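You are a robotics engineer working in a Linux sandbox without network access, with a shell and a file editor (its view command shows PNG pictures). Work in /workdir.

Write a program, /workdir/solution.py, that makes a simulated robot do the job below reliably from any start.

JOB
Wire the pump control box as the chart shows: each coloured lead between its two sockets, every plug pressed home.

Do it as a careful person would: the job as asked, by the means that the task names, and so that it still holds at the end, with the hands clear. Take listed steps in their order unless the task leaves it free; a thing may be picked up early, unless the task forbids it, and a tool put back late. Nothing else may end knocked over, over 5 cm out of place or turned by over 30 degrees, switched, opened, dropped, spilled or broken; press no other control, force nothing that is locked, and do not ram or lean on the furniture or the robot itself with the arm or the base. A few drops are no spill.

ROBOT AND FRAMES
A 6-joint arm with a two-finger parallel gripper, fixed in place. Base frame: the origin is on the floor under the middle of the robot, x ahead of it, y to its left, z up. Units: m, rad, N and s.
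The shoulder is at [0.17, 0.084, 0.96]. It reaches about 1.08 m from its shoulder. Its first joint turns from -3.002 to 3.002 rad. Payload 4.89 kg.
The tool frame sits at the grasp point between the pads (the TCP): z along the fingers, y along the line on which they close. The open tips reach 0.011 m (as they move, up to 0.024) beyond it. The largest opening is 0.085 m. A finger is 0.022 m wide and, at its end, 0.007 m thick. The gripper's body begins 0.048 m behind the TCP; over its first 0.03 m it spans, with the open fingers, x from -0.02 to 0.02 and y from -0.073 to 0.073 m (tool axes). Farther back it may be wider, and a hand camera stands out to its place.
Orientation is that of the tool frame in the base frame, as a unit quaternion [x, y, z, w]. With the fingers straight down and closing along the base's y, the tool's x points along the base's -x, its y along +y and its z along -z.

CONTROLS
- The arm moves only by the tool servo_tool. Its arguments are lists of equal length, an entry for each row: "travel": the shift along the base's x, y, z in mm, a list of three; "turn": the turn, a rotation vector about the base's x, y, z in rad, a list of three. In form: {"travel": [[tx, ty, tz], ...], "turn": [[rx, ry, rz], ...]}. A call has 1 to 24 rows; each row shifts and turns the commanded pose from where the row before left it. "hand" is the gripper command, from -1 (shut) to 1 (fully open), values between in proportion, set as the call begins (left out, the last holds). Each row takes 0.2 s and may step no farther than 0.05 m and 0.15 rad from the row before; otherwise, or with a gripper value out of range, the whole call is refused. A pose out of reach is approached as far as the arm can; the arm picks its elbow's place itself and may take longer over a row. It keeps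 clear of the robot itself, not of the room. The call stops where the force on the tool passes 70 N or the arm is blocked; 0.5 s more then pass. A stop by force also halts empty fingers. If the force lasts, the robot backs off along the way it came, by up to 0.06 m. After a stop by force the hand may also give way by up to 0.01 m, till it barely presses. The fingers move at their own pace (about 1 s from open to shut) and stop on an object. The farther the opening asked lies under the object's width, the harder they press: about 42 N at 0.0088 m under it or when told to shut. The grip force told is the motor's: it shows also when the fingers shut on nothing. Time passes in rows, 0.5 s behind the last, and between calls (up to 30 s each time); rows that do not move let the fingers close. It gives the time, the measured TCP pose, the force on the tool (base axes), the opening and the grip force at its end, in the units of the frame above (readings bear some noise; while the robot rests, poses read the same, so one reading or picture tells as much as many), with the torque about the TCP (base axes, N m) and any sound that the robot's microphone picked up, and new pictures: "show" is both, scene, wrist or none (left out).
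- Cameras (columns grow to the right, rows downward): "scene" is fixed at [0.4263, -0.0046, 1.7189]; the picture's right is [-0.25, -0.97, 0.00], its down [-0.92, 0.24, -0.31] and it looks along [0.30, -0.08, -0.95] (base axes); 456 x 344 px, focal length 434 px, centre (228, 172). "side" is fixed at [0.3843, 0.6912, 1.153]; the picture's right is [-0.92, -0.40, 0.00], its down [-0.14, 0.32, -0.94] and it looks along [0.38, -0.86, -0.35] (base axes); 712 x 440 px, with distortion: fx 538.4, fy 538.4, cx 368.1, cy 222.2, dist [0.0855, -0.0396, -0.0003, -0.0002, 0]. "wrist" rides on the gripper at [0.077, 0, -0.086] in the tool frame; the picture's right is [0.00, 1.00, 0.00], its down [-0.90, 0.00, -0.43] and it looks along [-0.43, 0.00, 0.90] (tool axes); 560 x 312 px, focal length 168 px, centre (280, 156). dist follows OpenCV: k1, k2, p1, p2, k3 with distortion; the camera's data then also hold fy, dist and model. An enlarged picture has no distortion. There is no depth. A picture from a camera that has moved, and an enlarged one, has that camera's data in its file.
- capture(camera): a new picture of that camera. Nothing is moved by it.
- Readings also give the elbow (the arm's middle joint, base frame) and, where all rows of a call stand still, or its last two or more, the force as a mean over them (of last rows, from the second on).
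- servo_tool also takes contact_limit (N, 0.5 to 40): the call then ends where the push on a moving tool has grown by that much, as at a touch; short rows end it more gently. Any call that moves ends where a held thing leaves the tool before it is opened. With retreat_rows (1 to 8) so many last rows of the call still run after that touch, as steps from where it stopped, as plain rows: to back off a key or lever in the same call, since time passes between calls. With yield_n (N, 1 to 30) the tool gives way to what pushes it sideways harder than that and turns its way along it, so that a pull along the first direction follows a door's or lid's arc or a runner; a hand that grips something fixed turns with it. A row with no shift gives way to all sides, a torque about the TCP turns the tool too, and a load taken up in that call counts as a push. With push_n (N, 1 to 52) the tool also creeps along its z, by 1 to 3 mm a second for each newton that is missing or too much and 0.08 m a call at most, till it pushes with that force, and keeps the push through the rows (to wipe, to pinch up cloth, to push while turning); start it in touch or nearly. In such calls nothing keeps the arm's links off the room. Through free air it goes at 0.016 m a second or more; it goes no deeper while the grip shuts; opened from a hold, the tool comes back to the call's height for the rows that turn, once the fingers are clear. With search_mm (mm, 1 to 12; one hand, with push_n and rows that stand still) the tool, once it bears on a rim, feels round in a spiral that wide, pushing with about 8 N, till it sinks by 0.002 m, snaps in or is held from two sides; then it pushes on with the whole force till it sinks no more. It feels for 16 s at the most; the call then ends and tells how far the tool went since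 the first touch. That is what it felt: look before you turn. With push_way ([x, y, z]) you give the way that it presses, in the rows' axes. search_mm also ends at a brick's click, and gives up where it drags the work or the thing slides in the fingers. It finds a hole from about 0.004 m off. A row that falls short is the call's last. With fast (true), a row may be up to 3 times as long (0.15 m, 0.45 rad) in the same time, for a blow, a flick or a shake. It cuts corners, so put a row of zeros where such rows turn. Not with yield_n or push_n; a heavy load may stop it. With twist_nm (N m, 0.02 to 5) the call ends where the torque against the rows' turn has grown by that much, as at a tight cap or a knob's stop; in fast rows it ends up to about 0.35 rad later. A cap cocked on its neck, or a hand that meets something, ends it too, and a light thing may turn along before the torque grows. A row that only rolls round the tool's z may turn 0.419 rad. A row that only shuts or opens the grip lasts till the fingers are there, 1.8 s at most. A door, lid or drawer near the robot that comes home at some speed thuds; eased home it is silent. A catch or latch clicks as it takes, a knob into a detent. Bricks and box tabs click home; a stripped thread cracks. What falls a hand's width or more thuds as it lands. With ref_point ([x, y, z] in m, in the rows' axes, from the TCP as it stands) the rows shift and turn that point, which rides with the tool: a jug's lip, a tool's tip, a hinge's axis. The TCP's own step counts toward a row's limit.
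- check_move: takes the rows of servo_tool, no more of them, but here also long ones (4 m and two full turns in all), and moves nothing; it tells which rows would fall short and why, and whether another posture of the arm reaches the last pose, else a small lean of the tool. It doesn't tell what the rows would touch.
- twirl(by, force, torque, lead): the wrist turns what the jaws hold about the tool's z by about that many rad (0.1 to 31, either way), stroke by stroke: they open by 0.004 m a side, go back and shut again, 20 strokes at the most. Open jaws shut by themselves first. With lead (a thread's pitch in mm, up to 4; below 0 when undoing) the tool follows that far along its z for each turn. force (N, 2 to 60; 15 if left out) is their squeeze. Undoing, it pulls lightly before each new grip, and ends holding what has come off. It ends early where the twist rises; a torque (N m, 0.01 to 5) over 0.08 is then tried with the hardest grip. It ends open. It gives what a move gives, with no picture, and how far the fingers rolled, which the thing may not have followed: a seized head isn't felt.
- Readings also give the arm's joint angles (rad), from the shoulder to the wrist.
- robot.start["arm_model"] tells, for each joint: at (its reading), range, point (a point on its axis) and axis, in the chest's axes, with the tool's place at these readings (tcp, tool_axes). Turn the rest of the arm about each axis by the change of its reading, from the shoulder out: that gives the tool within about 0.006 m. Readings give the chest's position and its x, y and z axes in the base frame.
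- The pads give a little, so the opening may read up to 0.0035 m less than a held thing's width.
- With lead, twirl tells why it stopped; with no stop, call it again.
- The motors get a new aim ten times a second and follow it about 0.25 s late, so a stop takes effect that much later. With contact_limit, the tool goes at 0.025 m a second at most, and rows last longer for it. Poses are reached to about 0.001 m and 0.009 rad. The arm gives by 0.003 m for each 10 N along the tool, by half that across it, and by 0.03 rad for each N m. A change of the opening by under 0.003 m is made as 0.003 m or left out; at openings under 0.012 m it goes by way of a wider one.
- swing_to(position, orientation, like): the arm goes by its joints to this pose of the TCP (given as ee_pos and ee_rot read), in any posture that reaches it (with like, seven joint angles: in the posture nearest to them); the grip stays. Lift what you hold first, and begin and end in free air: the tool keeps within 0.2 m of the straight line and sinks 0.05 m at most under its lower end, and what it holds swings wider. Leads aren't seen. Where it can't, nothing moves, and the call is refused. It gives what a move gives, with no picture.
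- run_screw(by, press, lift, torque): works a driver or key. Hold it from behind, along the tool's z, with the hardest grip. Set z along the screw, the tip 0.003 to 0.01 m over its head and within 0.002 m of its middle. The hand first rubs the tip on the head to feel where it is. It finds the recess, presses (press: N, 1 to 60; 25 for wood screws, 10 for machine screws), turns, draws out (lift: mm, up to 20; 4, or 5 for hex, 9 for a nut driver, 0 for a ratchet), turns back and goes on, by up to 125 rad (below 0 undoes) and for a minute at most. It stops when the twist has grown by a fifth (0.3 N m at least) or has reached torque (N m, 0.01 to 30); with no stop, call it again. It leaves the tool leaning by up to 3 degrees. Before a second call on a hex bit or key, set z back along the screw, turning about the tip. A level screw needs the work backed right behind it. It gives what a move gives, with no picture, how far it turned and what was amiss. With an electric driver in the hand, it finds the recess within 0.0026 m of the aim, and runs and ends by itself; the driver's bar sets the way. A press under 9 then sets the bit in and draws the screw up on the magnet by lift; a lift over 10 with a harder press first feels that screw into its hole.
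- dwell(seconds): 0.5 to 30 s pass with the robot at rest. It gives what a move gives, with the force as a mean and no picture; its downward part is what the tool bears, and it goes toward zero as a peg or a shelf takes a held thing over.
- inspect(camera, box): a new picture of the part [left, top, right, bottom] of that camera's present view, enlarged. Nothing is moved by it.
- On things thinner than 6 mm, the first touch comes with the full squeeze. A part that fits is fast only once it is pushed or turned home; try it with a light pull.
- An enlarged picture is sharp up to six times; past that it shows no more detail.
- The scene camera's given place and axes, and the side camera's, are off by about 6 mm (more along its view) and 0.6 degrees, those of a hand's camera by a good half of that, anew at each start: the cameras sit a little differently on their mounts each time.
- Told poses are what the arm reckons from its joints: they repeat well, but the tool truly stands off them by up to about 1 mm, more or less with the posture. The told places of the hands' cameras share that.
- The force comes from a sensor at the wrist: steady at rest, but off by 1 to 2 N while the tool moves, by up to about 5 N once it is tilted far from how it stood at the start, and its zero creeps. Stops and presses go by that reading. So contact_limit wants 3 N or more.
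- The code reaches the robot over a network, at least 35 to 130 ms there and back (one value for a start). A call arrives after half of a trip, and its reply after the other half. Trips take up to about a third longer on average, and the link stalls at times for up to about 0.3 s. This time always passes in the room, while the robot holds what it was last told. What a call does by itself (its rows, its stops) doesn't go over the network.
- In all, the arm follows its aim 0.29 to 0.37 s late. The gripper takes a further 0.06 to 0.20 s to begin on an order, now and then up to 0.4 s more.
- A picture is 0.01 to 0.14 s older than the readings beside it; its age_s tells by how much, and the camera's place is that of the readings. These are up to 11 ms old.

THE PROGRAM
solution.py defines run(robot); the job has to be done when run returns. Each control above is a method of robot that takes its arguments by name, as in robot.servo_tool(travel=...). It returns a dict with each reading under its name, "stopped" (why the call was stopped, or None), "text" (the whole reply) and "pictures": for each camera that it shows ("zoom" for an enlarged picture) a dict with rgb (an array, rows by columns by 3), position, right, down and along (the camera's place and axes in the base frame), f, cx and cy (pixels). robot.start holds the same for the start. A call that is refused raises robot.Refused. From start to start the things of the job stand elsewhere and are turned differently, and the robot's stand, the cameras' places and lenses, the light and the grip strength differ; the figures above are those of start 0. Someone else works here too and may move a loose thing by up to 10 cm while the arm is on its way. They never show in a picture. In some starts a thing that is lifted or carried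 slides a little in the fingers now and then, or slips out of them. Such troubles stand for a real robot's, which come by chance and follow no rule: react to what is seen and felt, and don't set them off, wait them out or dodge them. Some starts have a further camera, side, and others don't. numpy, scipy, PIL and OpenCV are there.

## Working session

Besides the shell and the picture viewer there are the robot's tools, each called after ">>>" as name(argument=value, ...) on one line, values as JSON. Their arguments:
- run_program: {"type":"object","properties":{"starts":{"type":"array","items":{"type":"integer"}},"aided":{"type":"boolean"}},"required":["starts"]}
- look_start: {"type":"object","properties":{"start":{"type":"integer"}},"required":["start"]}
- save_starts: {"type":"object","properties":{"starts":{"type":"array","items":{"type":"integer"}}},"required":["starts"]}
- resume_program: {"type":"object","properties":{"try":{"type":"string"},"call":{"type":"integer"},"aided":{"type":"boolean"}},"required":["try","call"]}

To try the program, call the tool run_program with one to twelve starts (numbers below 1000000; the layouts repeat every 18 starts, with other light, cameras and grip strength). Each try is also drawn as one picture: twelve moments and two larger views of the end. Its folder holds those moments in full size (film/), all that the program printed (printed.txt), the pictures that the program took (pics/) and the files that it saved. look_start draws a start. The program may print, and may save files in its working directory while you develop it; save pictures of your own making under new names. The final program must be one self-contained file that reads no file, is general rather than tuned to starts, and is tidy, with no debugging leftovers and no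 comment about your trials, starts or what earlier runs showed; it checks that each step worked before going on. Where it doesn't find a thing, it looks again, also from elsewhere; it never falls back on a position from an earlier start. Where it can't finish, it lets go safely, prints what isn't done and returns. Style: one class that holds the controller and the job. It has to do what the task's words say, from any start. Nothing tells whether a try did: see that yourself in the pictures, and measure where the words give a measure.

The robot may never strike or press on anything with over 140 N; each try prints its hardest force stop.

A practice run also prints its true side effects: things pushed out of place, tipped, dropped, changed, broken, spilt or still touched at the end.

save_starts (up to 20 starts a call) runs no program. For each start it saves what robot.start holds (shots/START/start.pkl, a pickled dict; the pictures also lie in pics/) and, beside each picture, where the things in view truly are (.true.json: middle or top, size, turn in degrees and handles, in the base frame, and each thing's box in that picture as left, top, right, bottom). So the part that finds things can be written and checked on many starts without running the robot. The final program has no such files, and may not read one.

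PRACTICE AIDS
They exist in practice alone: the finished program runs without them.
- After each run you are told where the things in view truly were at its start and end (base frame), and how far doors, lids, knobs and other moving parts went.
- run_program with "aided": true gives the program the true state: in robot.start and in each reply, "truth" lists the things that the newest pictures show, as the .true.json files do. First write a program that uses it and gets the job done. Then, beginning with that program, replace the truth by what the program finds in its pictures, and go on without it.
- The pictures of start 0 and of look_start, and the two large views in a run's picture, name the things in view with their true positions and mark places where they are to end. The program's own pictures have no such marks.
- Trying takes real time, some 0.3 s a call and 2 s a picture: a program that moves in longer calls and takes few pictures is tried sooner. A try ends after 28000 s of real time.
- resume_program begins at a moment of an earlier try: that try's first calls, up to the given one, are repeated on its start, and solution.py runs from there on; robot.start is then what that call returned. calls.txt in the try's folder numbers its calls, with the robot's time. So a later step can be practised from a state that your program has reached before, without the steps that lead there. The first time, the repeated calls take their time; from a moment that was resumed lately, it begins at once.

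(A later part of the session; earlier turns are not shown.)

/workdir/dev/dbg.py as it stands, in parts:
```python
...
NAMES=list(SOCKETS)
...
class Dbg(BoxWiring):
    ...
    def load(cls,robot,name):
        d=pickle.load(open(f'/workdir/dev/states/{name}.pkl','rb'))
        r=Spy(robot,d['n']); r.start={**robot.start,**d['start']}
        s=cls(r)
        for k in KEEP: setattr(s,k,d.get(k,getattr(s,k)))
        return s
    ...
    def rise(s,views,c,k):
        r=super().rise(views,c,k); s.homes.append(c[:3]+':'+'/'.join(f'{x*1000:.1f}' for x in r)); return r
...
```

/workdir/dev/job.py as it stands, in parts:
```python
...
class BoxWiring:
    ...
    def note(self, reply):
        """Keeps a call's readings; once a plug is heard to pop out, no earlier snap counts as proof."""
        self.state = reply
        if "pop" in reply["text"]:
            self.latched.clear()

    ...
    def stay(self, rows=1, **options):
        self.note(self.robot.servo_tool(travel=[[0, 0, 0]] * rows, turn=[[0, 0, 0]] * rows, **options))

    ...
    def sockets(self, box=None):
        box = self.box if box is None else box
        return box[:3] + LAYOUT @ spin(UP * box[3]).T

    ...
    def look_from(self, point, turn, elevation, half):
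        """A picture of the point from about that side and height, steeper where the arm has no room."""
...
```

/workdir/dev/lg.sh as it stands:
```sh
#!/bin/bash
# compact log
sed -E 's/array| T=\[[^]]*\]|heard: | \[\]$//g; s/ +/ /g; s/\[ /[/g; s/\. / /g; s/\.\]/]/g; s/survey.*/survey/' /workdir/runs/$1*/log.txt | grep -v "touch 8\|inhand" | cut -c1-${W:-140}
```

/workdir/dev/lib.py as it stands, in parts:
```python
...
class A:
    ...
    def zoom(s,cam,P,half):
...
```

>>> run_program(starts=[36,38,40,41,49,52,53,31])

```text
start 36: the program ran to its end; ended at 662 s after 371 calls; force stops 0; side effects: none; picture: runs/035_start36/film.png
truly, at the start (base frame, m): brown lead middle [0.817, 0.165, 0.743]; brown plug middle [0.842, 0.107, 0.746], turned 4.0 degrees; brown plug middle [0.8, 0.104, 0.746], turned 4.0 degrees; red lead middle [0.722, 0.175, 0.743]; red plug middle [0.756, 0.122, 0.746], turned 16.0 degrees; red plug middle [0.715, 0.11, 0.746], turned 16.0 degrees; blue lead middle [0.69, 0.261, 0.743]; blue plug middle [0.695, 0.196, 0.746], turned -14.0 degrees; blue plug middle [0.654, 0.206, 0.746], turned -14.0 degrees; green lead middle [0.593, 0.188, 0.742]; green plug middle [0.58, 0.094, 0.746], turned -20.0 degrees; green plug middle [0.541, 0.109, 0.746], turned -20.0 degrees; black lead middle [0.826, -0.346, 0.743]; black plug middle [0.865, -0.295, 0.746], turned -17.0 degrees; black plug middle [0.824, -0.282, 0.746], turned -17.0 degrees; orange lead middle [0.71, -0.372, 0.743]
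truly, at the end (base frame, m): brown lead middle [0.777, 0.019, 0.854]; brown plug middle [0.773, -0.008, 0.794], turned -142.0 degrees; brown plug middle [0.771, 0.046, 0.794], turned -157.0 degrees; red lead middle [0.777, -0.073, 0.853]; red plug middle [0.773, -0.095, 0.794], turned -136.0 degrees; red plug middle [0.773, -0.046, 0.794], turned -157.0 degrees; blue lead middle [0.709, 0.01, 0.855]; blue plug middle [0.693, -0.024, 0.794], turned -157.0 degrees; blue plug middle [0.715, 0.046, 0.794], turned -158.0 degrees; green lead middle [0.671, -0.073, 0.849]; green plug middle [0.659, 0.046, 0.794], turned 113.0 degrees; green plug middle [0.652, -0.186, 0.794], turned 144.0 degrees; black lead middle [0.782, -0.16, 0.854]; black plug middle [0.774, -0.133, 0.794], turned 25.0 degrees; black plug middle [0.778, -0.186, 0.794], turned 38.0 degrees; orange lead middle [0.721, -0.147, 0.857]
looks 14 surveys 1 presses 14 laid 0 take-fails 0 no-partner 0 freed 0 again 0 pops 0 servo 0 travel 0
#370 CHECK True  All leads are wired as the chart shows.

start 38: the program ran to its end; ended at 939 s after 524 calls; force stops 0; side effects: none; picture: runs/035_start38/film.png
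truly, at the start (base frame, m): brown lead middle [0.938, 0.424, 0.743]; brown plug middle [0.956, 0.363, 0.746], turned -4.0 degrees; brown plug middle [0.914, 0.365, 0.746], turned -3.0 degrees; red lead middle [0.829, 0.444, 0.743]; red plug middle [0.822, 0.381, 0.746], turned -25.0 degrees; red plug middle [0.784, 0.398, 0.746], turned -24.0 degrees; blue lead middle [0.75, 0.367, 0.743]; blue plug middle [0.756, 0.302, 0.746], turned -13.0 degrees; blue plug middle [0.715, 0.311, 0.746], turned -13.0 degrees; green lead middle [0.559, 0.447, 0.742]; green plug middle [0.605, 0.364, 0.746], turned 16.0 degrees; green plug middle [0.565, 0.352, 0.746], turned 16.0 degrees; black lead middle [0.854, -0.203, 0.743]; black plug middle [0.838, -0.141, 0.746], turned 34.0 degrees; black plug middle [0.803, -0.164, 0.746], turned 33.0 degrees; orange lead middle [0.766, -0.152, 0.743]
truly, at the end (base frame, m): brown lead middle [0.826, 0.218, 0.854]; brown plug middle [0.823, 0.192, 0.794], turned -171.0 degrees; brown plug middle [0.821, 0.246, 0.794], turned -173.0 degrees; red lead middle [0.827, 0.13, 0.854]; red plug middle [0.823, 0.106, 0.794], turned -157.0 degrees; red plug middle [0.823, 0.154, 0.794], turned -155.0 degrees; blue lead middle [0.761, 0.208, 0.855]; blue plug middle [0.743, 0.176, 0.794], turned -174.0 degrees; blue plug middle [0.766, 0.246, 0.794], turned 172.0 degrees; green lead middle [0.724, 0.127, 0.835]; green plug middle [0.702, 0.014, 0.794], turned -65.0 degrees; green plug middle [0.709, 0.246, 0.794], turned 113.0 degrees; black lead middle [0.831, 0.041, 0.854]; black plug middle [0.823, 0.068, 0.794], turned 23.0 degrees; black plug middle [0.828, 0.014, 0.794], turned 24.0 degrees; orange lead middle [0.773, 0.055, 0.856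]
looks 26 surveys 2 presses 15 laid 3 take-fails 0 no-partner 1 freed 1 again 0 pops 1 servo 4 travel 0
#523 CHECK True  All leads are wired as the chart shows.

start 40: the program ran to its end; ended at 692 s after 379 calls; force stops 0; side effects: none; picture: runs/035_start40/film.png
truly, at the start (base frame, m): brown lead middle [0.771, 0.263, 0.743]; brown plug middle [0.813, 0.216, 0.746], turned 22.0 degrees; brown plug middle [0.775, 0.198, 0.746], turned 22.0 degrees; red lead middle [0.718, 0.238, 0.743]; red plug middle [0.722, 0.174, 0.746], turned -16.0 degrees; red plug middle [0.681, 0.186, 0.746], turned -16.0 degrees; blue lead middle [0.602, 0.292, 0.743]; blue plug middle [0.625, 0.23, 0.746], turned 2.0 degrees; blue plug middle [0.583, 0.228, 0.746], turned 2.0 degrees; green lead middle [0.528, 0.272, 0.742]; green plug middle [0.526, 0.177, 0.746], turned -14.0 degrees; green plug middle [0.485, 0.187, 0.746], turned -14.0 degrees; black lead middle [0.743, -0.34, 0.743]; black plug middle [0.79, -0.297, 0.746], turned -27.0 degrees; black plug middle [0.753, -0.277, 0.746], turned -31.0 degrees; orange lead middle [0.755, -0.264, 0.743]
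truly, at the end (base frame, m): brown lead middle [0.727, 0.069, 0.854]; brown plug middle [0.723, 0.042, 0.794], turned -154.0 degrees; brown plug middle [0.721, 0.096, 0.794], turned -157.0 degrees; red lead middle [0.728, -0.02, 0.854]; red plug middle [0.723, -0.044, 0.794], turned -143.0 degrees; red plug middle [0.723, 0.004, 0.794], turned -157.0 degrees; blue lead middle [0.66, 0.058, 0.855]; blue plug middle [0.643, 0.026, 0.794], turned 174.0 degrees; blue plug middle [0.665, 0.096, 0.794], turned 158.0 degrees; green lead middle [0.62, -0.021, 0.827]; green plug middle [0.602, -0.137, 0.794], turned -1.0 degrees; green plug middle [0.609, 0.096, 0.794], turned 113.0 degrees; black lead middle [0.729, -0.109, 0.854]; black plug middle [0.723, -0.082, 0.794], turned 22.0 degrees; black plug middle [0.728, -0.136, 0.794], turned 20.0 degrees; orange lead middle [0.671, -0.096, 0.857]
looks 15 surveys 1 presses 14 laid 1 take-fails 0 no-partner 0 freed 0 again 0 pops 0 servo 1 travel 0
#378 CHECK True  All leads are wired as the chart shows.

start 41: the program ran to its end; ended at 798 s after 420 calls; force stops 0; side effects: none; picture: runs/035_start41/film.png
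truly, at the start (base frame, m): brown lead middle [0.909, 0.303, 0.743]; brown plug middle [0.91, 0.239, 0.746], turned -18.0 degrees; brown plug middle [0.87, 0.252, 0.746], turned -18.0 degrees; red lead middle [0.778, 0.394, 0.743]; red plug middle [0.807, 0.337, 0.746], turned 8.0 degrees; red plug middle [0.765, 0.331, 0.746], turned 8.0 degrees; blue lead middle [0.738, 0.32, 0.743]; blue plug middle [0.777, 0.266, 0.746], turned 15.0 degrees; blue plug middle [0.737, 0.255, 0.746], turned 15.0 degrees; green lead middle [0.649, 0.44, 0.742]; green plug middle [0.629, 0.347, 0.746], turned -25.0 degrees; green plug middle [0.591, 0.365, 0.746], turned -25.0 degrees; black lead middle [0.969, -0.095, 0.743]; black plug middle [0.991, -0.035, 0.746], turned 0.0 degrees; black plug middle [0.949, -0.034, 0.746], turned 0.0 degrees; orange lead middle [0.878, -0.176, 0.743]
truly, at the end (base frame, m): brown lead middle [0.825, 0.169, 0.854]; brown plug middle [0.823, 0.142, 0.794], turned -155.0 degrees; brown plug middle [0.821, 0.196, 0.794], turned -156.0 degrees; red lead middle [0.825, 0.08, 0.854]; red plug middle [0.823, 0.056, 0.794], turned -156.0 degrees; red plug middle [0.822, 0.104, 0.794], turned -156.0 degrees; blue lead middle [0.76, 0.16, 0.855]; blue plug middle [0.743, 0.126, 0.794], turned 162.0 degrees; blue plug middle [0.765, 0.196, 0.794], turned 158.0 degrees; green lead middle [0.725, 0.08, 0.843]; green plug middle [0.702, -0.036, 0.794], turned -172.0 degrees; green plug middle [0.709, 0.196, 0.794], turned 113.0 degrees; black lead middle [0.83, -0.009, 0.854]; black plug middle [0.823, 0.018, 0.794], turned 26.0 degrees; black plug middle [0.828, -0.036, 0.794], turned 37.0 degrees; orange lead middle [0.773, 0.006, 0.856]
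looks 17 surveys 1 presses 14 laid 3 take-fails 0 no-partner 0 freed 0 again 0 pops 0 servo 3 travel 0
#419 CHECK True  All leads are wired as the chart shows.

start 49: the program ran to its end; ended at 1561 s after 840 calls; force stops 0; side effects: none; picture: runs/035_start49/film.png
truly, at the start (base frame, m): brown lead middle [0.915, 0.28, 0.743]; brown plug middle [0.949, 0.226, 0.746], turned 12.0 degrees; brown plug middle [0.908, 0.217, 0.746], turned 12.0 degrees; red lead middle [0.776, 0.289, 0.743]; red plug middle [0.824, 0.248, 0.746], turned 30.0 degrees; red plug middle [0.788, 0.226, 0.746], turned 30.0 degrees; blue lead middle [0.723, 0.295, 0.745]; blue plug middle [0.726, 0.226, 0.747], turned -19.0 degrees; blue plug middle [0.687, 0.243, 0.746], turned -12.0 degrees; green lead middle [0.723, 0.25, 0.742]; green plug middle [0.743, 0.159, 0.746], turned 1.0 degrees; green plug middle [0.702, 0.156, 0.746], turned -2.0 degrees; black lead middle [0.924, -0.25, 0.743]; black plug middle [0.912, -0.187, 0.746], turned 30.0 degrees; black plug middle [0.876, -0.208, 0.746], turned 30.0 degrees; orange lead middle [0.754, -0.338, 0.743]
truly, at the end (base frame, m): brown lead middle [0.827, 0.07, 0.854]; brown plug middle [0.823, 0.042, 0.794], turned -142.0 degrees; brown plug middle [0.821, 0.096, 0.794], turned -156.0 degrees; red lead middle [0.828, -0.02, 0.854]; red plug middle [0.823, -0.044, 0.794], turned -139.0 degrees; red plug middle [0.823, 0.004, 0.794], turned -157.0 degrees; blue lead middle [0.752, 0.062, 0.853]; blue plug middle [0.743, 0.026, 0.794], turned 84.0 degrees; blue plug middle [0.765, 0.096, 0.794], turned 175.0 degrees; green lead middle [0.699, -0.024, 0.849]; green plug middle [0.708, 0.095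, 0.795], turned 107.0 degrees; green plug middle [0.702, -0.136, 0.796], turned 145.0 degrees; black lead middle [0.83, -0.108, 0.854]; black plug middle [0.823, -0.082, 0.794], turned 26.0 degrees; black plug middle [0.828, -0.136, 0.794], turned 37.0 degrees; orange lead middle [0.775, -0.092, 0.854]
looks 40 surveys 5 presses 21 laid 5 take-fails 3 no-partner 4 freed 5 again 0 pops 5 servo 13 travel 0
#631 CHECK True  #839 CHECK True  All leads are wired as the chart shows.

start 52: the program ran to its end; ended at 647 s after 366 calls; force stops 0; side effects: none; picture: runs/035_start52/film.png
truly, at the start (base frame, m): brown lead middle [0.798, 0.287, 0.743]; brown plug middle [0.833, 0.233, 0.746], turned 14.0 degrees; brown plug middle [0.793, 0.223, 0.746], turned 14.0 degrees; red lead middle [0.692, 0.351, 0.743]; red plug middle [0.723, 0.295, 0.746], turned 10.0 degrees; red plug middle [0.682, 0.288, 0.746], turned 10.0 degrees; blue lead middle [0.503, 0.2, 0.743]; blue plug middle [0.519, 0.136, 0.746], turned -4.0 degrees; blue plug middle [0.477, 0.14, 0.746], turned -4.0 degrees; green lead middle [0.591, 0.311, 0.742]; green plug middle [0.602, 0.217, 0.746], turned -6.0 degrees; green plug middle [0.56, 0.221, 0.746], turned -6.0 degrees; black lead middle [0.76, -0.234, 0.743]; black plug middle [0.795, -0.18, 0.746], turned -14.0 degrees; black plug middle [0.754, -0.17, 0.746], turned -14.0 degrees; orange lead middle [0.639, -0.261, 0.743]
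truly, at the end (base frame, m): brown lead middle [0.727, 0.119, 0.854]; brown plug middle [0.723, 0.092, 0.794], turned -159.0 degrees; brown plug middle [0.721, 0.146, 0.794], turned -172.0 degrees; red lead middle [0.728, 0.03, 0.854]; red plug middle [0.724, 0.006, 0.794], turned -148.0 degrees; red plug middle [0.723, 0.054, 0.794], turned -157.0 degrees; blue lead middle [0.658, 0.111, 0.855]; blue plug middle [0.643, 0.076, 0.794], turned -161.0 degrees; blue plug middle [0.664, 0.146, 0.794], turned -172.0 degrees; green lead middle [0.621, 0.03, 0.831]; green plug middle [0.602, -0.086, 0.794], turned -13.0 degrees; green plug middle [0.609, 0.147, 0.794], turned 113.0 degrees; black lead middle [0.728, -0.059, 0.854]; black plug middle [0.723, -0.032, 0.794], turned 27.0 degrees; black plug middle [0.728, -0.086, 0.794], turned 37.0 degrees; orange lead middle [0.678, -0.043, 0.853]
looks 15 surveys 1 presses 14 laid 0 take-fails 0 no-partner 0 freed 0 again 0 pops 0 servo 0 travel 0
#365 CHECK True  All leads are wired as the chart shows.

start 53: the program ran to its end; ended at 702 s after 401 calls; force stops 0; side effects: none; picture: runs/035_start53/film.png
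truly, at the start (base frame, m): brown lead middle [0.41, 0.817, 0.743]; brown plug middle [0.469, 0.794, 0.746], turned 50.0 degrees; brown plug middle [0.442, 0.762, 0.746], turned 50.0 degrees; red lead middle [0.347, 0.781, 0.743]; red plug middle [0.398, 0.743, 0.746], turned 34.0 degrees; red plug middle [0.363, 0.719, 0.746], turned 34.0 degrees; blue lead middle [0.348, 0.683, 0.743]; blue plug middle [0.409, 0.66, 0.746], turned 51.0 degrees; blue plug middle [0.383, 0.627, 0.746], turned 51.0 degrees; green lead middle [0.271, 0.678, 0.742]; green plug middle [0.315, 0.594, 0.746], turned 15.0 degrees; green plug middle [0.274, 0.583, 0.746], turned 15.0 degrees; black lead middle [0.835, 0.351, 0.743]; black plug middle [0.799, 0.404, 0.746], turned 53.0 degrees; black plug middle [0.774, 0.371, 0.746], turned 53.0 degrees; orange lead middle [0.62, 0.265, 0.743]
truly, at the end (base frame, m): brown lead middle [0.537, 0.634, 0.854]; brown plug middle [0.552, 0.612, 0.794], turned -109.0 degrees; brown plug middle [0.513, 0.649, 0.794], turned -126.0 degrees; red lead middle [0.598, 0.571, 0.854]; red plug middle [0.613, 0.551, 0.794], turned -91.0 degrees; red plug middle [0.579, 0.585, 0.794], turned -112.0 degrees; blue lead middle [0.496, 0.579, 0.855]; blue plug middle [0.507, 0.544, 0.794], turned -143.0 degrees; blue plug middle [0.473, 0.609, 0.794], turned -157.0 degrees; green lead middle [0.499, 0.473, 0.824]; green plug middle [0.433, 0.569, 0.794], turned -143.0 degrees; green plug middle [0.592, 0.401, 0.794], turned -23.0 degrees; black lead middle [0.665, 0.512, 0.854]; black plug middle [0.64, 0.525, 0.794], turned 72.0 degrees; black plug middle [0.682, 0.49, 0.794], turned 82.0 degrees; orange lead middle [0.615, 0.485, 0.855]
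looks 16 surveys 2 presses 14 laid 1 take-fails 0 no-partner 0 freed 0 again 0 pops 0 servo 2 travel 0
#400 CHECK True  All leads are wired as the chart shows.

start 31: the program ran to its end; ended at 1169 s after 591 calls; force stops 0; side effects: none; picture: runs/035_start31/film.png
truly, at the start (base frame, m): brown lead middle [0.915, 0.28, 0.743]; brown plug middle [0.949, 0.226, 0.746], turned 12.0 degrees; brown plug middle [0.908, 0.217, 0.746], turned 12.0 degrees; red lead middle [0.776, 0.289, 0.743]; red plug middle [0.824, 0.248, 0.746], turned 30.0 degrees; red plug middle [0.788, 0.226, 0.746], turned 30.0 degrees; blue lead middle [0.723, 0.295, 0.745]; blue plug middle [0.726, 0.226, 0.747], turned -19.0 degrees; blue plug middle [0.687, 0.243, 0.746], turned -12.0 degrees; green lead middle [0.723, 0.25, 0.742]; green plug middle [0.743, 0.159, 0.746], turned 1.0 degrees; green plug middle [0.702, 0.156, 0.746], turned -2.0 degrees; black lead middle [0.924, -0.25, 0.743]; black plug middle [0.912, -0.187, 0.746], turned 30.0 degrees; black plug middle [0.876, -0.208, 0.746], turned 30.0 degrees; orange lead middle [0.754, -0.338, 0.743]
truly, at the end (base frame, m): brown lead middle [0.828, 0.068, 0.854]; brown plug middle [0.823, 0.042, 0.794], turned -159.0 degrees; brown plug middle [0.822, 0.096, 0.794], turned -173.0 degrees; red lead middle [0.83, -0.019, 0.854]; red plug middle [0.824, -0.044, 0.794], turned -128.0 degrees; red plug middle [0.824, 0.004, 0.794], turned -157.0 degrees; blue lead middle [0.759, 0.06, 0.855]; blue plug middle [0.743, 0.026, 0.794], turned -156.0 degrees; blue plug middle [0.765, 0.096, 0.794], turned -132.0 degrees; green lead middle [0.721, -0.023, 0.849]; green plug middle [0.709, 0.096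, 0.794], turned 112.0 degrees; green plug middle [0.702, -0.136, 0.794], turned 130.0 degrees; black lead middle [0.832, -0.109, 0.854]; black plug middle [0.823, -0.082, 0.794], turned 26.0 degrees; black plug middle [0.829, -0.136, 0.794], turned 37.0 degrees; orange lead middle [0.774, -0.093, 0.855]
looks 22 surveys 1 presses 26 laid 8 take-fails 0 no-partner 0 freed 0 again 0 pops 0 servo 8 travel 0
#590 CHECK True  All leads are wired as the chart shows.
```

```bash
cd /workdir; W=135 dev/lg.sh 035_start49 | grep -v "put down\|^ beside" | sed -n '/_blue call/,$p' | head -150
```

```text
== 035_start49_blue call 230
#234 look blue [-72 258 -36] (70, 50) ['1.06 (-87 252 -36|0.21 0.98 0.00)', '1.04 (-48 236 -36|0.22 0.97 0.00)']
#239 take True [-48 236 -36] 75 -13 2.1 0.0119
#243 servo err 29.9 t=450.1 at=[-159.6 239.7 -35.9] F=[1.1, -0.1, 1.1] open=0.0119 stop=TOUCH
#245 laid (-160 240 -36|-0.00 1.00 0.00) 1.0
#249 look blue [-160 252 -36] (70, 50) ['1.06 (-152 262 -36|-0.90 0.43 0.00)']
#254 take True [-152 262 -36] 35 65 5.8 0.0119
#260 partner (([57., 1., -90]), ([0.29, 0.03, 0.96]))
 seat mains N -90 spot [-18 48 0]
#267 press 22 501.9 [-4.6 113.2 3.3] 20.7
#268 press 30 504.2 [-3.9 112.8 -1.9] 30.8
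#276 servo err 38.7 t=525.2 at=[100.6 200.5 -20.3] F=[2.3, -0.9, 2.8] open=0.0119 stop=TOUCH
#278 laid (100 200 -36|-0.50 0.86 0.00) 0.0
#282 look blue [94 210 -36] (70, 50) ['0.96 (97 197 -36|-0.48 0.88 0.00)', '0.95 (116 207 -36|-0.67 0.75 0.00)']
#282 FISH blue
 pieces 16 [(75, 227, -8), (58, 286, -38), (58, 286, -38), (57, 281, -37)]
#294 cable False (81 220 -16|-0.48 0.64 0.61) 90 0.005 0.0248
#294 fished True
#298 look blue [97 210 -36] (70, 50) ['1.01 (116 207 -36|-0.66 0.75 0.00)', '1.00 (97 196 -36|-0.48 0.88 0.00)']
#298 FISH blue
 pieces 15 [(76, 228, -6), (57, 279, -38), (57, 279, -38), (65, 255, -38)]
#310 cable False (80 222 -15|-0.36 0.55 0.76) 60 0.005 0.0248
#310 fished True
#314 look blue [102 213 -36] (70, 50) ['1.03 (97 196 -36|-0.48 0.88 0.00)', '1.02 (116 207 -36|-0.67 0.74 0.00)']
#314 FISH blue
 pieces 12 [(57, 281, -37), (57, 280, -37), (59, 289, -38), (76, 234, -38)]
#324 cable True (55 293 -35|0.19 -0.97 -0.18) 90 0.002 0.0027
#329 servo err 28.5 t=638.2 at=[79.5 321 -35.9] F=[0.3, -0.7, 1.6] open=0.0027 stop=TOUCH
#331 laid (80 320 -36|0.00 -1.00 0.00) 0
#331 fished True
#335 look blue [80 308 -36] (70, 50) ['0.84 (98 210 -36|-0.34 0.94 0.00)', '0.80 (77 218 -36|0.07 1.00 0.00)']
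#344 survey
#348 look blue [88 223 -36] (70, 50) ['0.85 (98 210 -36|-0.33 0.94 0.00)']
#353 servo err 11.7 t=685.0 at=[89.7 236.6 -6.8] F=[2.7, -1.7, 2.9] open=0.0252 stop=TOUCH
#354 take False [98 210 -36] 35 19 0.0252
#358 look blue [94 221 -36] (70, 50) ['0.77 (77 218 -36|0.06 1.00 0.00)']
#367 survey
#371 look blue [88 224 -36] (70, 50) ['0.78 (78 218 -36|0.06 1.00 0.00)']
#376 servo err 7.0 t=730.5 at=[79.7 246.3 -9.5] F=[2.3, -1.0, 2.2] open=0.0248 stop=TOUCH
#377 take False [78 218 -36] 45 -3 0.0248
#381 look blue [78 230 -36] (70, 50) ['0.76 (99 208 -36|-0.37 0.93 0.00)']
#390 survey
#394 look blue [87 222 -36] (70, 50) ['0.74 (99 208 -36|-0.37 0.93 0.00)']
#399 servo err 11.2 t=777.1 at=[88.4 235 -7.2] F=[2.9, -1.7, 2.8] open=0.0252 stop=TOUCH
#400 take False [99 208 -36] 35 22 0.0252
#404 look blue [94 220 -36] (70, 50) ['0.68 (77 219 -36|0.03 1.00 0.00)']
#413 survey
#417 look blue [87 222 -36] (70, 50) ['0.68 (77 219 -36|0.03 1.00 0.00)']
#423 take True [77 219 -36] 45 -2 3.5 0.0122
#427 servo err 25.9 t=837.8 at=[39.9 359.9 -37.4] F=[2.7, -0.7, 1.2] open=0.0122 stop=TOUCH
#429 laid (40 360 -36|-0.50 0.86 0.00) 0.0
#433 look blue [34 370 -36] (70, 50) ['1.06 (42 359 -36|-0.60 0.80 0.00)', '1.05 (96 429 -36|-0.96 -0.27 0.00)']
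#438 take True [42 359 -36] 35 37 5.8 0.0119
#443 partner (([16., -17., -27]), ([-0.36, 0.2 , 0.91]))
 seat mains N -60 spot [-36 39 0]
#450 press 22 890.5 [-4.3 115.7 1.6] 23.0 ['snap']
#458 look blue [-36 39 22] (22, 13) ['0.46 (-4 97 -2|-0.93 -0.35 -0.13)']
#462 look blue [-36 39 22] (62, 45) ['0.93 (-26 82 -27|0.21 0.36 0.91)']
#462 FREE blue mains N
#466 look blue [-5 116 12] (22, 13) ['0.99 (-6 117 1|0.03 -0.02 1.00)']
#471 take True [-6 117 1] 35 -74 4.9 0.0129
#472 servo err 0.1 t=924.0 at=[-5.3 115.9 70.4] F=[2.1, -1.2, -0.1] open=0.0129 stop=None ['pop']
#476 partner (([11., -30., -29]), ([-0.26, 0.27, 0.93]))
 seat mains N -30 spot [-18 27 0]
#483 press 22 948.5 [-4 115.8 -0.3] 22.1 ['snap']
DONE blue False 954.7
== 035_start49_purple call 487
#491 look purple [-164 -252 -36] (70, 50) ['1.06 (-178 -238 -36|-0.03 -1.00 0.00)', '1.06 (-137 -240 -36|-0.02 -1.00 0.00)']
#496 take True [-178 -238 -36] 35 -2 5.7 0.0119
#501 partner (([47., 14., -108]), ([0.03, -0.2 , 0.98]))
 seat motor MAIN 90 spot [-177 -69 -42]
#508 press 22 1004.5 [-25 -116.2 0.8] 21.3 ['snap']
#516 look purple [-177 -69 -20] (70, 50) ['0.99 (-144 -65 -34|0.64 0.21 0.74)']
#521 take True [-144 -65 -34] 35 -20 5.1 0.0129
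 seat capacitor B -15 spot [-177 -69 -42]
#526 press 22 1034.4 [-25.9 -0.2 -1.1] 21.7 ['snap']
#534 rise True pur:0.7/0.5 pur:0.6/0.7
DONE purple True 1044.4
== 035_start49_green call 534
#538 look green [-56 177 -36] (70, 50) ['1.05 (-27 167 -36|-0.05 1.00 0.00)', '1.05 (-69 164 -36|0.03 1.00 0.00)']
#543 take True [-27 167 -36] 35 3 6.1 0.0119
#549 partner (([29., 38., -217]), ([0.07, 0.04, 1 ]))
 seat mains E -90 spot [-186 48 -42]
#557 press 22 1101.2 [-60.4 115.6 1 ] 21.3 ['snap']
#565 look green [-186 48 -20] (70, 50) ['0.99 (-180 56 -36|0.89 -0.02 0.46)']
#570 take True [-180 56 -36] 35 37 5.4 0.0129
 seat motor E 75 spot [-186 48 -42]
#575 press 22 1132.7 [-66.6 -116.6 -1.2] 21.5 ['snap']
#583 rise True gre:1.3/1.2 gre:1.5/0.9
DONE green True 1145.0
== 035_start49_check call 583
#631 CHECK True bla:1.2 bla:1.5 bla:0.5/0.2/0.1 red:2.0 red:5.1/-0.3/0.1 red:1.5 red:0.3/0.4/0.1 bro:1.5/1.3 bro:0.1/1.4/-0.2 bro:1.4/1
== 035_start49_blue call 631
#635 look blue [-18 27 22] (22, 13) ['0.94 (-16 50 6|0.08 0.86 0.50)']
#635 FREE blue mains N
#639 look blue [-5 116 12] (22, 13) ['1.00 (-5 116 0|0.01 0.00 1.00)', '0.98 (-17 50 6|0.08 0.86 0.51)']
#644 take True [-5 116 0] 35 -92 5.7 0.0129
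#645 servo err 0.8 t=1229.9 at=[-5.6 115.9 70.2] F=[2.0, -1.1, 0.5] open=0.0129 stop=None ['pop']
#654 partner None
 seat mains N -90 spot [-18 48 0]
#661 press 22 1261.0 [-4.4 115.9 -0.4] 21.0 ['snap']
#669 look blue [-18 48 22] (22, 13) ['0.97 (-27 66 7|0.28 0.76 0.58)']
#669 FREE blue mains N
#673 look blue [-5 116 12] (22, 13) ['1.00 (-6 116 0|0.00 0.01 1.00)', '0.87 (-27 66 6|0.24 0.77 0.60)']
#678 take True [-6 116 0] 35 -87 5.5 0.0129
#679 servo err 0.5 t=1289.0 at=[-4.8 115.6 70 ] F=[1.8, -1.3, 0.8] open=0.0129 stop=None ['pop']
#690 partner None
 seat mains N -90 spot [-33 33 0]
#697 press 22 1323.8 [-4.3 115.4 0.1] 21.3 ['snap']
#705 look blue [-33 33 22] (22, 13) ['0.90 (-51 44 28|0.55 0.81 0.21)']
#705 FREE blue mains N
#709 look blue [-5 116 12] (22, 13) ['0.97 (-50 44 27|0.46 0.85 0.26)', '0.92 (-5 116 0|0.01 -0.00 1.00)']
#714 take True [-5 116 0] 35 -87 5.7 0.0129
#715 servo err 0.1 t=1353.1 at=[-5.1 116.1 70.5] F=[2.0, -1.6, 0.2] open=0.0129 stop=None ['pop']
#725 partner None
 seat mains N -90 spot [-9 30 0]
#732 press 22 1386.9 [-4.5 116 0.2] 21.0 ['snap']
#740 look blue [-9 30 22] (22, 13) ['0.75 (-17 53 6|0.05 0.84 0.55)']
#744 look blue [-9 30 22] (62, 45) ['1.00 (-18 53 5|0.10 0.83 0.55)']
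#744 FREE blue mains N
#748 look blue [-5 116 12] (22, 13) ['0.91 (-5 116 1|-0.01 -0.01 1.00)', '0.83 (-19 53 7|0.14 0.85 0.51)']
#753 take True [-5 116 1] 35 -89 4.7 0.0129
#754 servo err 0.6 t=1421.9 at=[-5.7 115.6 70.3] F=[1.9, -1.3, 0.5] open=0.0129 stop=None ['pop']
#764 partner None
 seat mains N -90 spot [-18 48 0]
#771 press 22 1453.9 [-4.5 115.6 0.2] 21.3 ['snap']
#779 look blue [-18 48 22] (22, 13) ['0.88 (-24 63 7|0.21 0.80 0.57)']
#784 take True [-24 63 7] 60 108 5.1 0.0122
 seat capacitor A 15 spot [-18 48 0]
#789 press 22 1489.0 [-25.9 45.6 0.4] 20.9 ['snap']
#797 rise True blu:0.5/0.5 blu:0.4/0.3
DONE blue True 1500.7
== 035_start49_check call 797
#839 CHECK True bla:1.3 bla:-0.1/0.4/1.0 bla: bla:-0.3/0.6/0.8 red:1.5/1.8/2.1 red:5.1/0.2/0.3 red:2.0/2.1/2.1 red:0.2/0.4/0.9 bro:1.2 
All leads are wired as the chart shows.
```

View /workdir/runs/035_start49/film.png

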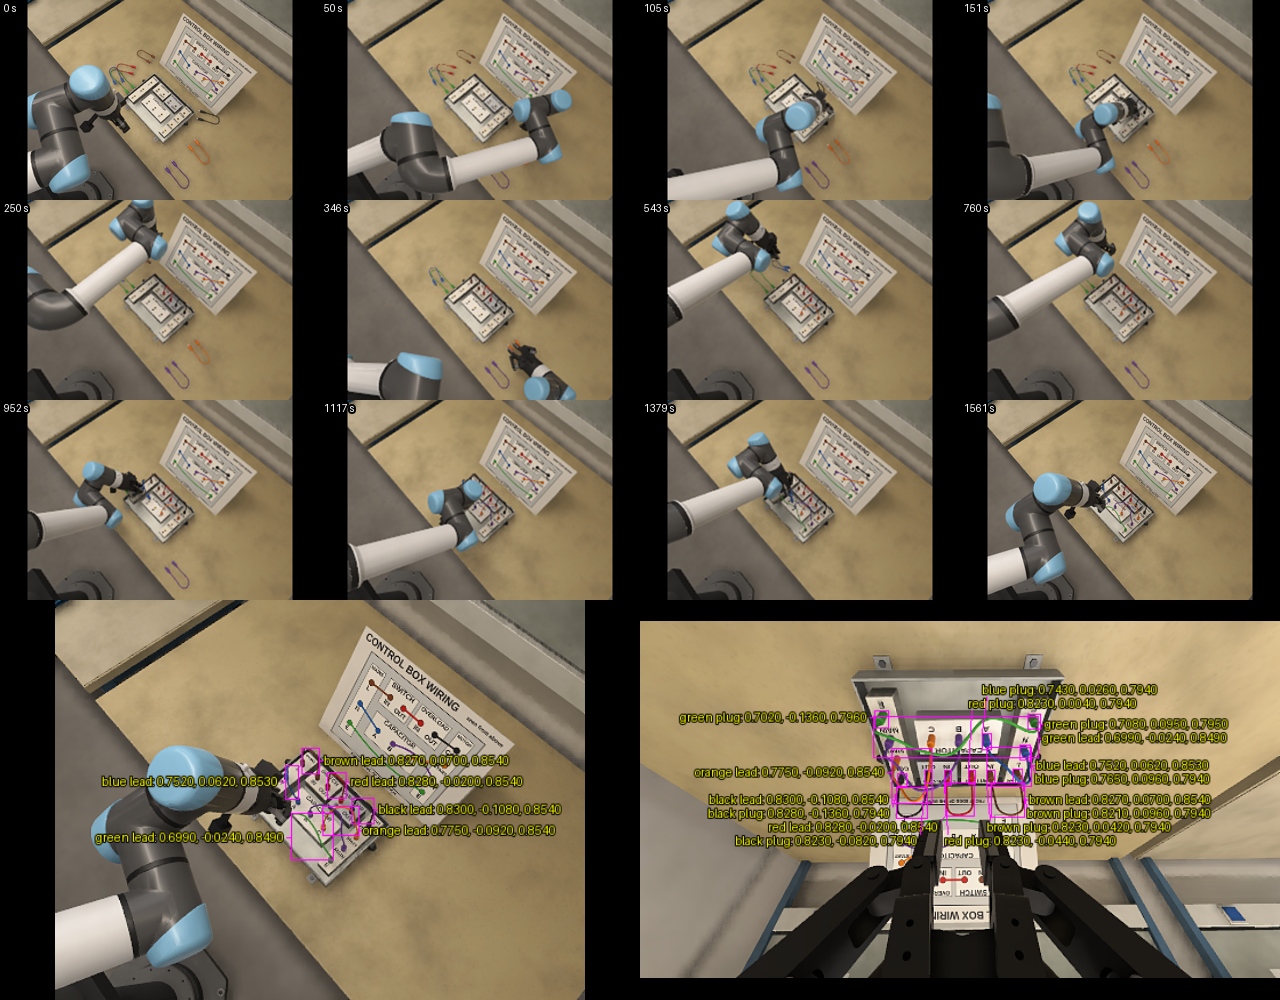

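```bash
cd /workdir; grep CHECK runs/035_start49/log.txt | tr ' ' '\n' | grep -v "^$" | tr '\n' ' '; echo; grep -n "inspect" runs/035_start49/calls.txt | tail -8; cat dev/pk.py | head -30; for k in 31 38; do echo "--- $k"; W=120 dev/lg.sh 035_start$k | grep -v "put down\|^ beside\|servo err" | sed -n '/_blue call/,/DONE blue/p' | head -60; done
```

```text
#631 CHECK True bla:1.2 bla:1.5 bla:0.5/0.2/0.1 red:2.0 red:5.1/-0.3/0.1 red:1.5 red:0.3/0.4/0.1 bro:1.5/1.3 bro:0.1/1.4/-0.2 bro:1.4/1.9/1.7 bro:0.6/0.2 ora:1.9 ora:0.4/0.4/0.6 ora:1.1/2.2/2.3 ora:0.2/0.2/0.3 blu:1.3/3.1/-0.4 pur:0.7/1.1/1.4 pur:0.8/0.9/1.1 gre:0.6/0.8 gre:0.6/1.0 #839 CHECK True bla:1.3 bla:-0.1/0.4/1.0 bla: bla:-0.3/0.6/0.8 red:1.5/1.8/2.1 red:5.1/0.2/0.3 red:2.0/2.1/2.1 red:0.2/0.4/0.9 bro:1.2 bro:1.7/1.2 ora:1.7/1.9 ora:0.1/0.7/0.3 ora:1.7/1.8 ora:0.1/0.5 blu:0.8/0.7 blu:1.2/0.8/0.5 pur:0.7/0.9/1.1 pur:1.2/0.8/0.7 gre:1.0/0.9 gre:1.1/1.0 
825:825 1536.5 s inspect
827:827 1538.7 s inspect
829:829 1543.6 s inspect
831:831 1546.0 s inspect
833:833 1547.9 s inspect
835:835 1552.0 s inspect
837:837 1554.4 s inspect
839:839 1556.4 s inspect
# pk.py run cols scale call numbers...  -> montage of the inspect pictures of these calls
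import sys,glob,os
sys.path.insert(0,'/workdir/dev')
import cv2,numpy as np
def table(run):
    run=glob.glob(f'/workdir/runs/{run}*')[0]
    calls=[int(l.split()[0]) for l in open(run+'/calls.txt') if l.split() and l.split()[-1]=='inspect']
    fs=sorted(glob.glob(run+'/pics/*zoom.png'),key=lambda f:int(os.path.basename(f).split('_')[0]))
    return dict(zip(calls[::-1],fs[::-1]))
if __name__=='__main__':
    T=table(sys.argv[1]); cols=int(sys.argv[2]); sc=float(sys.argv[3]); want=[]
    for a in sys.argv[4:]:
        lo,hi=(a.split('-')*2)[:2]; want+=[k for k in sorted(T) if int(lo)<=k<=int(hi)]
    ims=[]
    for k in want:
        im=cv2.resize(cv2.imread(T[k])[::-1,::-1],(int(560*sc),int(312*sc)),interpolation=cv2.INTER_AREA); cv2.putText(im,str(k),(3,16),0,0.6,(0,255,255),2); ims.append(im)
    ims+=[ims[0]*0]*(-len(ims)%cols)
    cv2.imwrite('/workdir/dev/m1.png',np.vstack([np.hstack(ims[i:i+cols]) for i in range(0,len(ims),cols)]))
--- 31
== 035_start31_blue call 417
#421 look blue [-70 258 -36] (70, 50) ['1.06 (-46 236 -36|0.23 0.97 0.00)', '1.04 (-93 254 -36|0.31 0.95 0.00)']
#426 take True [-46 236 -36] 75 -13 2.2 0.012
#432 laid (-140 240 -36|0.00 1.00 0.00) 1.0
#436 look blue [-140 252 -36] (70, 50) ['1.03 (-159 259 -36|-0.02 1.00 0.00)']
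#441 take True [-159 259 -36] 35 1 6.1 0.012
#446 partner (([7., 34., -34]), ([-0.19, 0.13, 0.97]))
 seat capacitor A 0 spot [-6 117 0]
#453 press 22 917.5 [-27.3 46.3 0.2] 21.9 ['snap']
#462 look blue [-6 117 22] (22, 13) ['1.00 (-9 138 2|-0.13 -0.44 0.89)']
#467 take True [-9 138 2] 35 -63 5.7 0.0128
 seat mains N -30 spot [-6 117 0]
#472 press 22 948.0 [-4.6 115.7 -2.5] 19.7 ['snap']
#480 rise True blu:0.1/0.5 blu:0.2/0.5
DONE blue True 958.2
--- 38
== 035_start38_blue call 336
#340 look blue [-28 175 -36] (70, 50) ['1.06 (-58 170 -36|0.22 0.98 0.00)', '1.06 (-17 160 -36|0.22 0.98 0.00)']
#345 take True [-58 170 -36] 35 -13 5.4 0.0121
#350 partner (([11., -30., -32]), ([-0.09, -0.18, 0.98]))
 seat mains N -30 spot [-24 48 0]
#357 press 22 650.2 [-4.1 116.2 0.3] 21.2 ['snap']
#366 look blue [-24 48 22] (22, 13) ['1.00 (-28 44 9|0.20 0.32 0.93)']
#371 take True [-28 44 9] 35 -4 5.8 0.0129
 seat capacitor A 0 spot [-24 48 0]
#376 press 22 678.6 [-26.6 46.7 -1.4] 20.1 ['snap']
#384 rise True blu:0.8/1.0 blu:0.7/0.8
DONE blue True 688.8
```

```bash
cd /workdir; python3 dev/pk.py 035_start49 2 1.2 799-803 833-839
```

```text
(no output)
```

View /workdir/dev/m1.png

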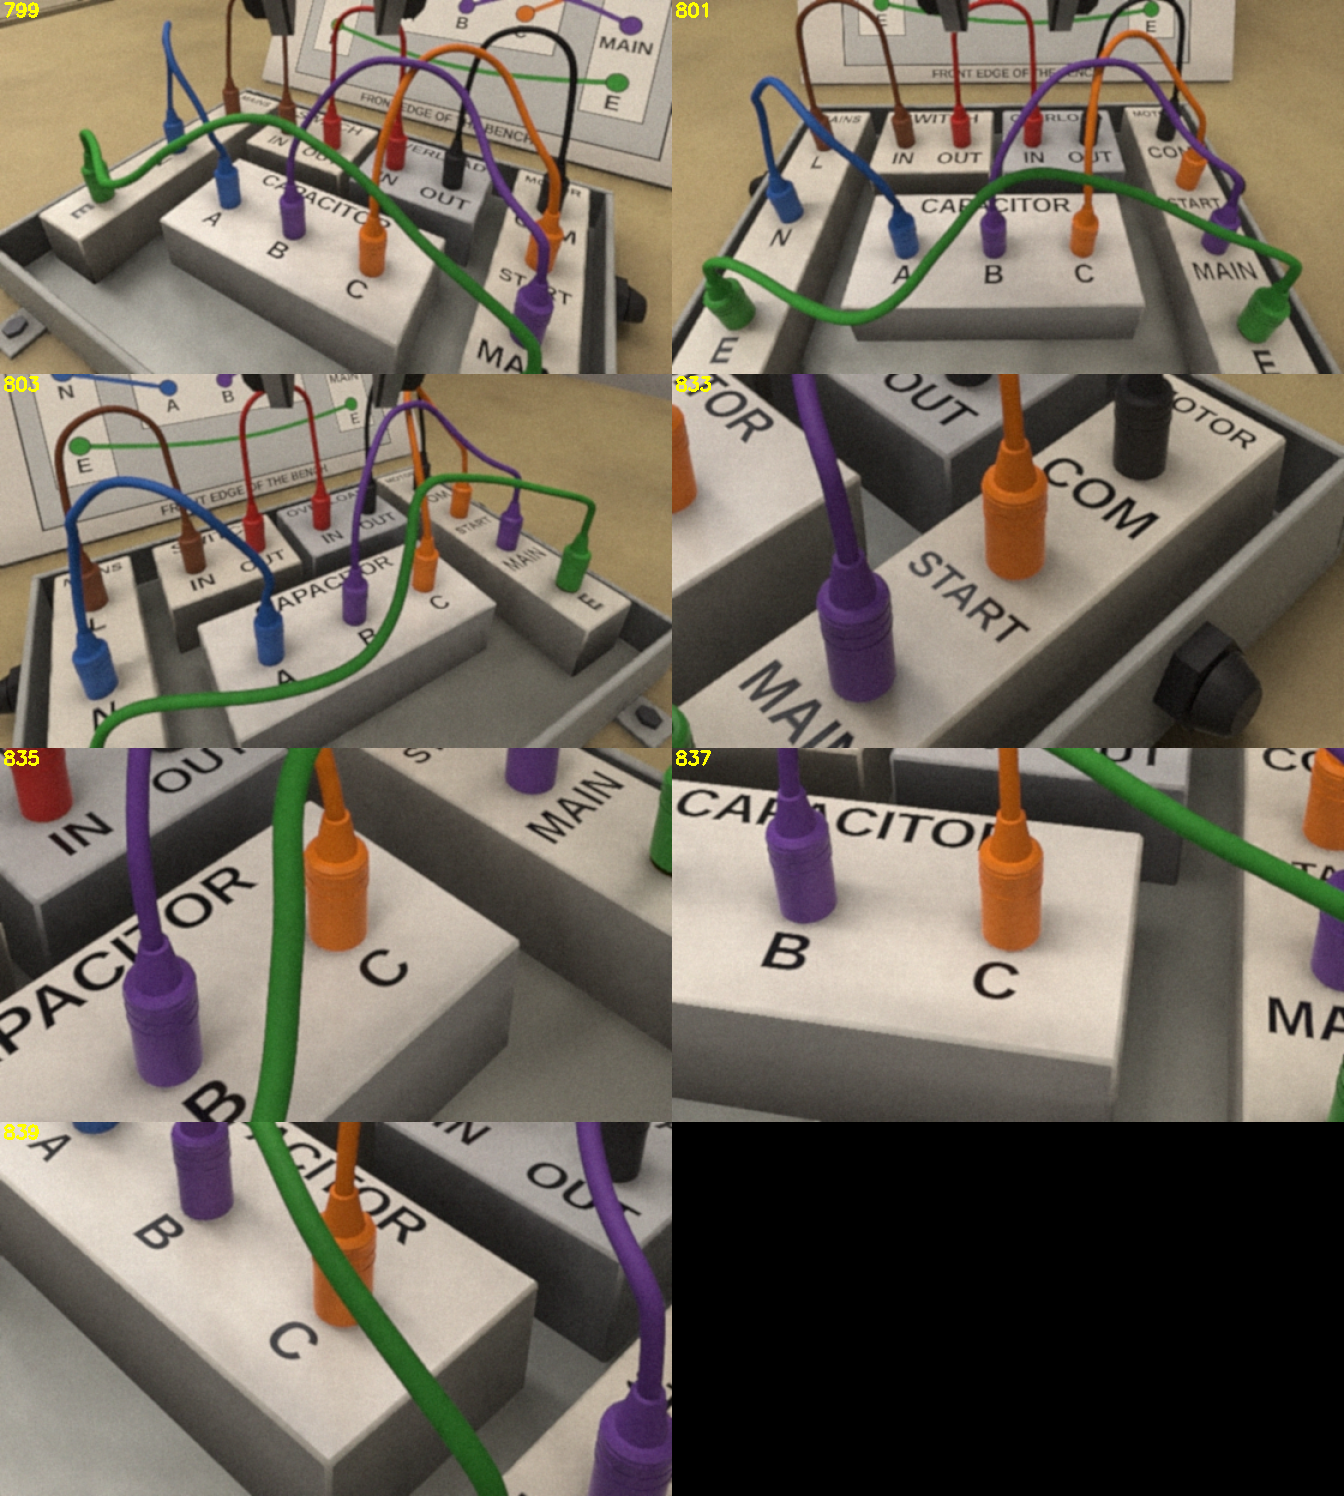

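```bash
cd /workdir; cat > solution.py <<'E'
import sys; sys.path.insert(0,'/workdir/dev')
from dbg import *
def run(robot):
    s=Dbg.load(robot,'035_start49_check'); s.stay()
    def show(tag):
        r=s.robot.capture(camera='wrist')
        print(tag,[(t['name'],t['centre'],t.get('size')) for t in r.get('truth',[]) if t['name']=='green plug'])
    for i in range(4):
        show(i); s.note(s.robot.dwell(seconds=1.3))
    for k in s.wiring['green']:
        vs=[s.look_from(s.sockets()[k],t,e,0.025) for t,e in ((-30,20),(20,20),(10,48))]
        s.homes=[]; s.rise(vs,'green',k); print(NAMES[k],s.homes); show('after')
E
```

```text
(no output)
```

>>> resume_program(try="035_start49", call=840, aided=true)

```text
start 49: the program ran to its end; ended at 1584 s after 23 calls; force stops 0; side effects: none; picture: runs/036_start49/film.png
truly, at the start (base frame, m): brown lead middle [0.915, 0.28, 0.743]; brown plug middle [0.949, 0.226, 0.746], turned 12.0 degrees; brown plug middle [0.908, 0.217, 0.746], turned 12.0 degrees; red lead middle [0.776, 0.289, 0.743]; red plug middle [0.824, 0.248, 0.746], turned 30.0 degrees; red plug middle [0.788, 0.226, 0.746], turned 30.0 degrees; blue lead middle [0.723, 0.295, 0.745]; blue plug middle [0.726, 0.226, 0.747], turned -19.0 degrees; blue plug middle [0.687, 0.243, 0.746], turned -12.0 degrees; green lead middle [0.723, 0.25, 0.742]; green plug middle [0.743, 0.159, 0.746], turned 1.0 degrees; green plug middle [0.702, 0.156, 0.746], turned -2.0 degrees; black lead middle [0.924, -0.25, 0.743]; black plug middle [0.912, -0.187, 0.746], turned 30.0 degrees; black plug middle [0.876, -0.208, 0.746], turned 30.0 degrees; orange lead middle [0.754, -0.338, 0.743]
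truly, at the end (base frame, m): brown lead middle [0.827, 0.07, 0.854]; brown plug middle [0.823, 0.042, 0.794], turned -142.0 degrees; brown plug middle [0.821, 0.096, 0.794], turned -156.0 degrees; red lead middle [0.828, -0.02, 0.854]; red plug middle [0.823, -0.044, 0.794], turned -139.0 degrees; red plug middle [0.823, 0.004, 0.794], turned -157.0 degrees; blue lead middle [0.752, 0.062, 0.853]; blue plug middle [0.743, 0.026, 0.794], turned 84.0 degrees; blue plug middle [0.765, 0.096, 0.794], turned 175.0 degrees; green lead middle [0.699, -0.024, 0.849]; green plug middle [0.708, 0.095, 0.795], turned 107.0 degrees; green plug middle [0.702, -0.136, 0.796], turned 145.0 degrees; black lead middle [0.83, -0.108, 0.854]; black plug middle [0.823, -0.082, 0.794], turned 26.0 degrees; black plug middle [0.828, -0.136, 0.794], turned 37.0 degrees; orange lead middle [0.775, -0.092, 0.854]
0 [('green plug', [0.708, 0.095, 0.795], [0.013, 0.013, 0.042]), ('green plug', [0.702, -0.136, 0.796], [0.013, 0.013, 0.042])]
1 [('green plug', [0.708, 0.095, 0.795], [0.013, 0.013, 0.042]), ('green plug', [0.702, -0.136, 0.796], [0.013, 0.013, 0.042])]
2 [('green plug', [0.708, 0.095, 0.795], [0.013, 0.013, 0.042]), ('green plug', [0.702, -0.136, 0.796], [0.013, 0.013, 0.042])]
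3 [('green plug', [0.708, 0.095, 0.795], [0.013, 0.013, 0.042]), ('green plug', [0.702, -0.136, 0.796], [0.013, 0.013, 0.042])]
mains E ['gre:0.4/0.5']
after [('green plug', [0.708, 0.095, 0.795], [0.013, 0.013, 0.042]), ('green plug', [0.702, -0.136, 0.796], [0.013, 0.013, 0.042])]
motor E ['gre:1.5/1.3/1.1']
after [('green plug', [0.708, 0.095, 0.795], [0.013, 0.013, 0.042]), ('green plug', [0.702, -0.136, 0.796], [0.013, 0.013, 0.042])]
```

```bash
cd /workdir; python3 - <<'E'
import glob,os,cv2,numpy as np
fs=sorted(glob.glob('runs/036_start49/pics/*zoom.png'),key=lambda f:int(os.path.basename(f).split('_')[0]))[-6:]
ims=[cv2.imread(f)[::-1,::-1] for f in fs]; ims=[cv2.resize(i,(560,312))[:,110:450] for i in ims]
cv2.imwrite('dev/m1.png',cv2.resize(np.vstack([np.hstack(ims[:3]),np.hstack(ims[3:])]),None,fx=1.3,fy=1.3))
E
grep -h "0\.79[5-9]\]" runs/0[23]*/printed.txt | head -3; ls runs/035_start49 | grep -v "^v"
```

```text
0 [('green plug', [0.708, 0.095, 0.795], [0.013, 0.013, 0.042]), ('green plug', [0.702, -0.136, 0.796], [0.013, 0.013, 0.042])]
1 [('green plug', [0.708, 0.095, 0.795], [0.013, 0.013, 0.042]), ('green plug', [0.702, -0.136, 0.796], [0.013, 0.013, 0.042])]
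2 [('green plug', [0.708, 0.095, 0.795], [0.013, 0.013, 0.042]), ('green plug', [0.702, -0.136, 0.796], [0.013, 0.013, 0.042])]
calls.txt
film
film.png
log.txt
pics
printed.txt
solution.py
```

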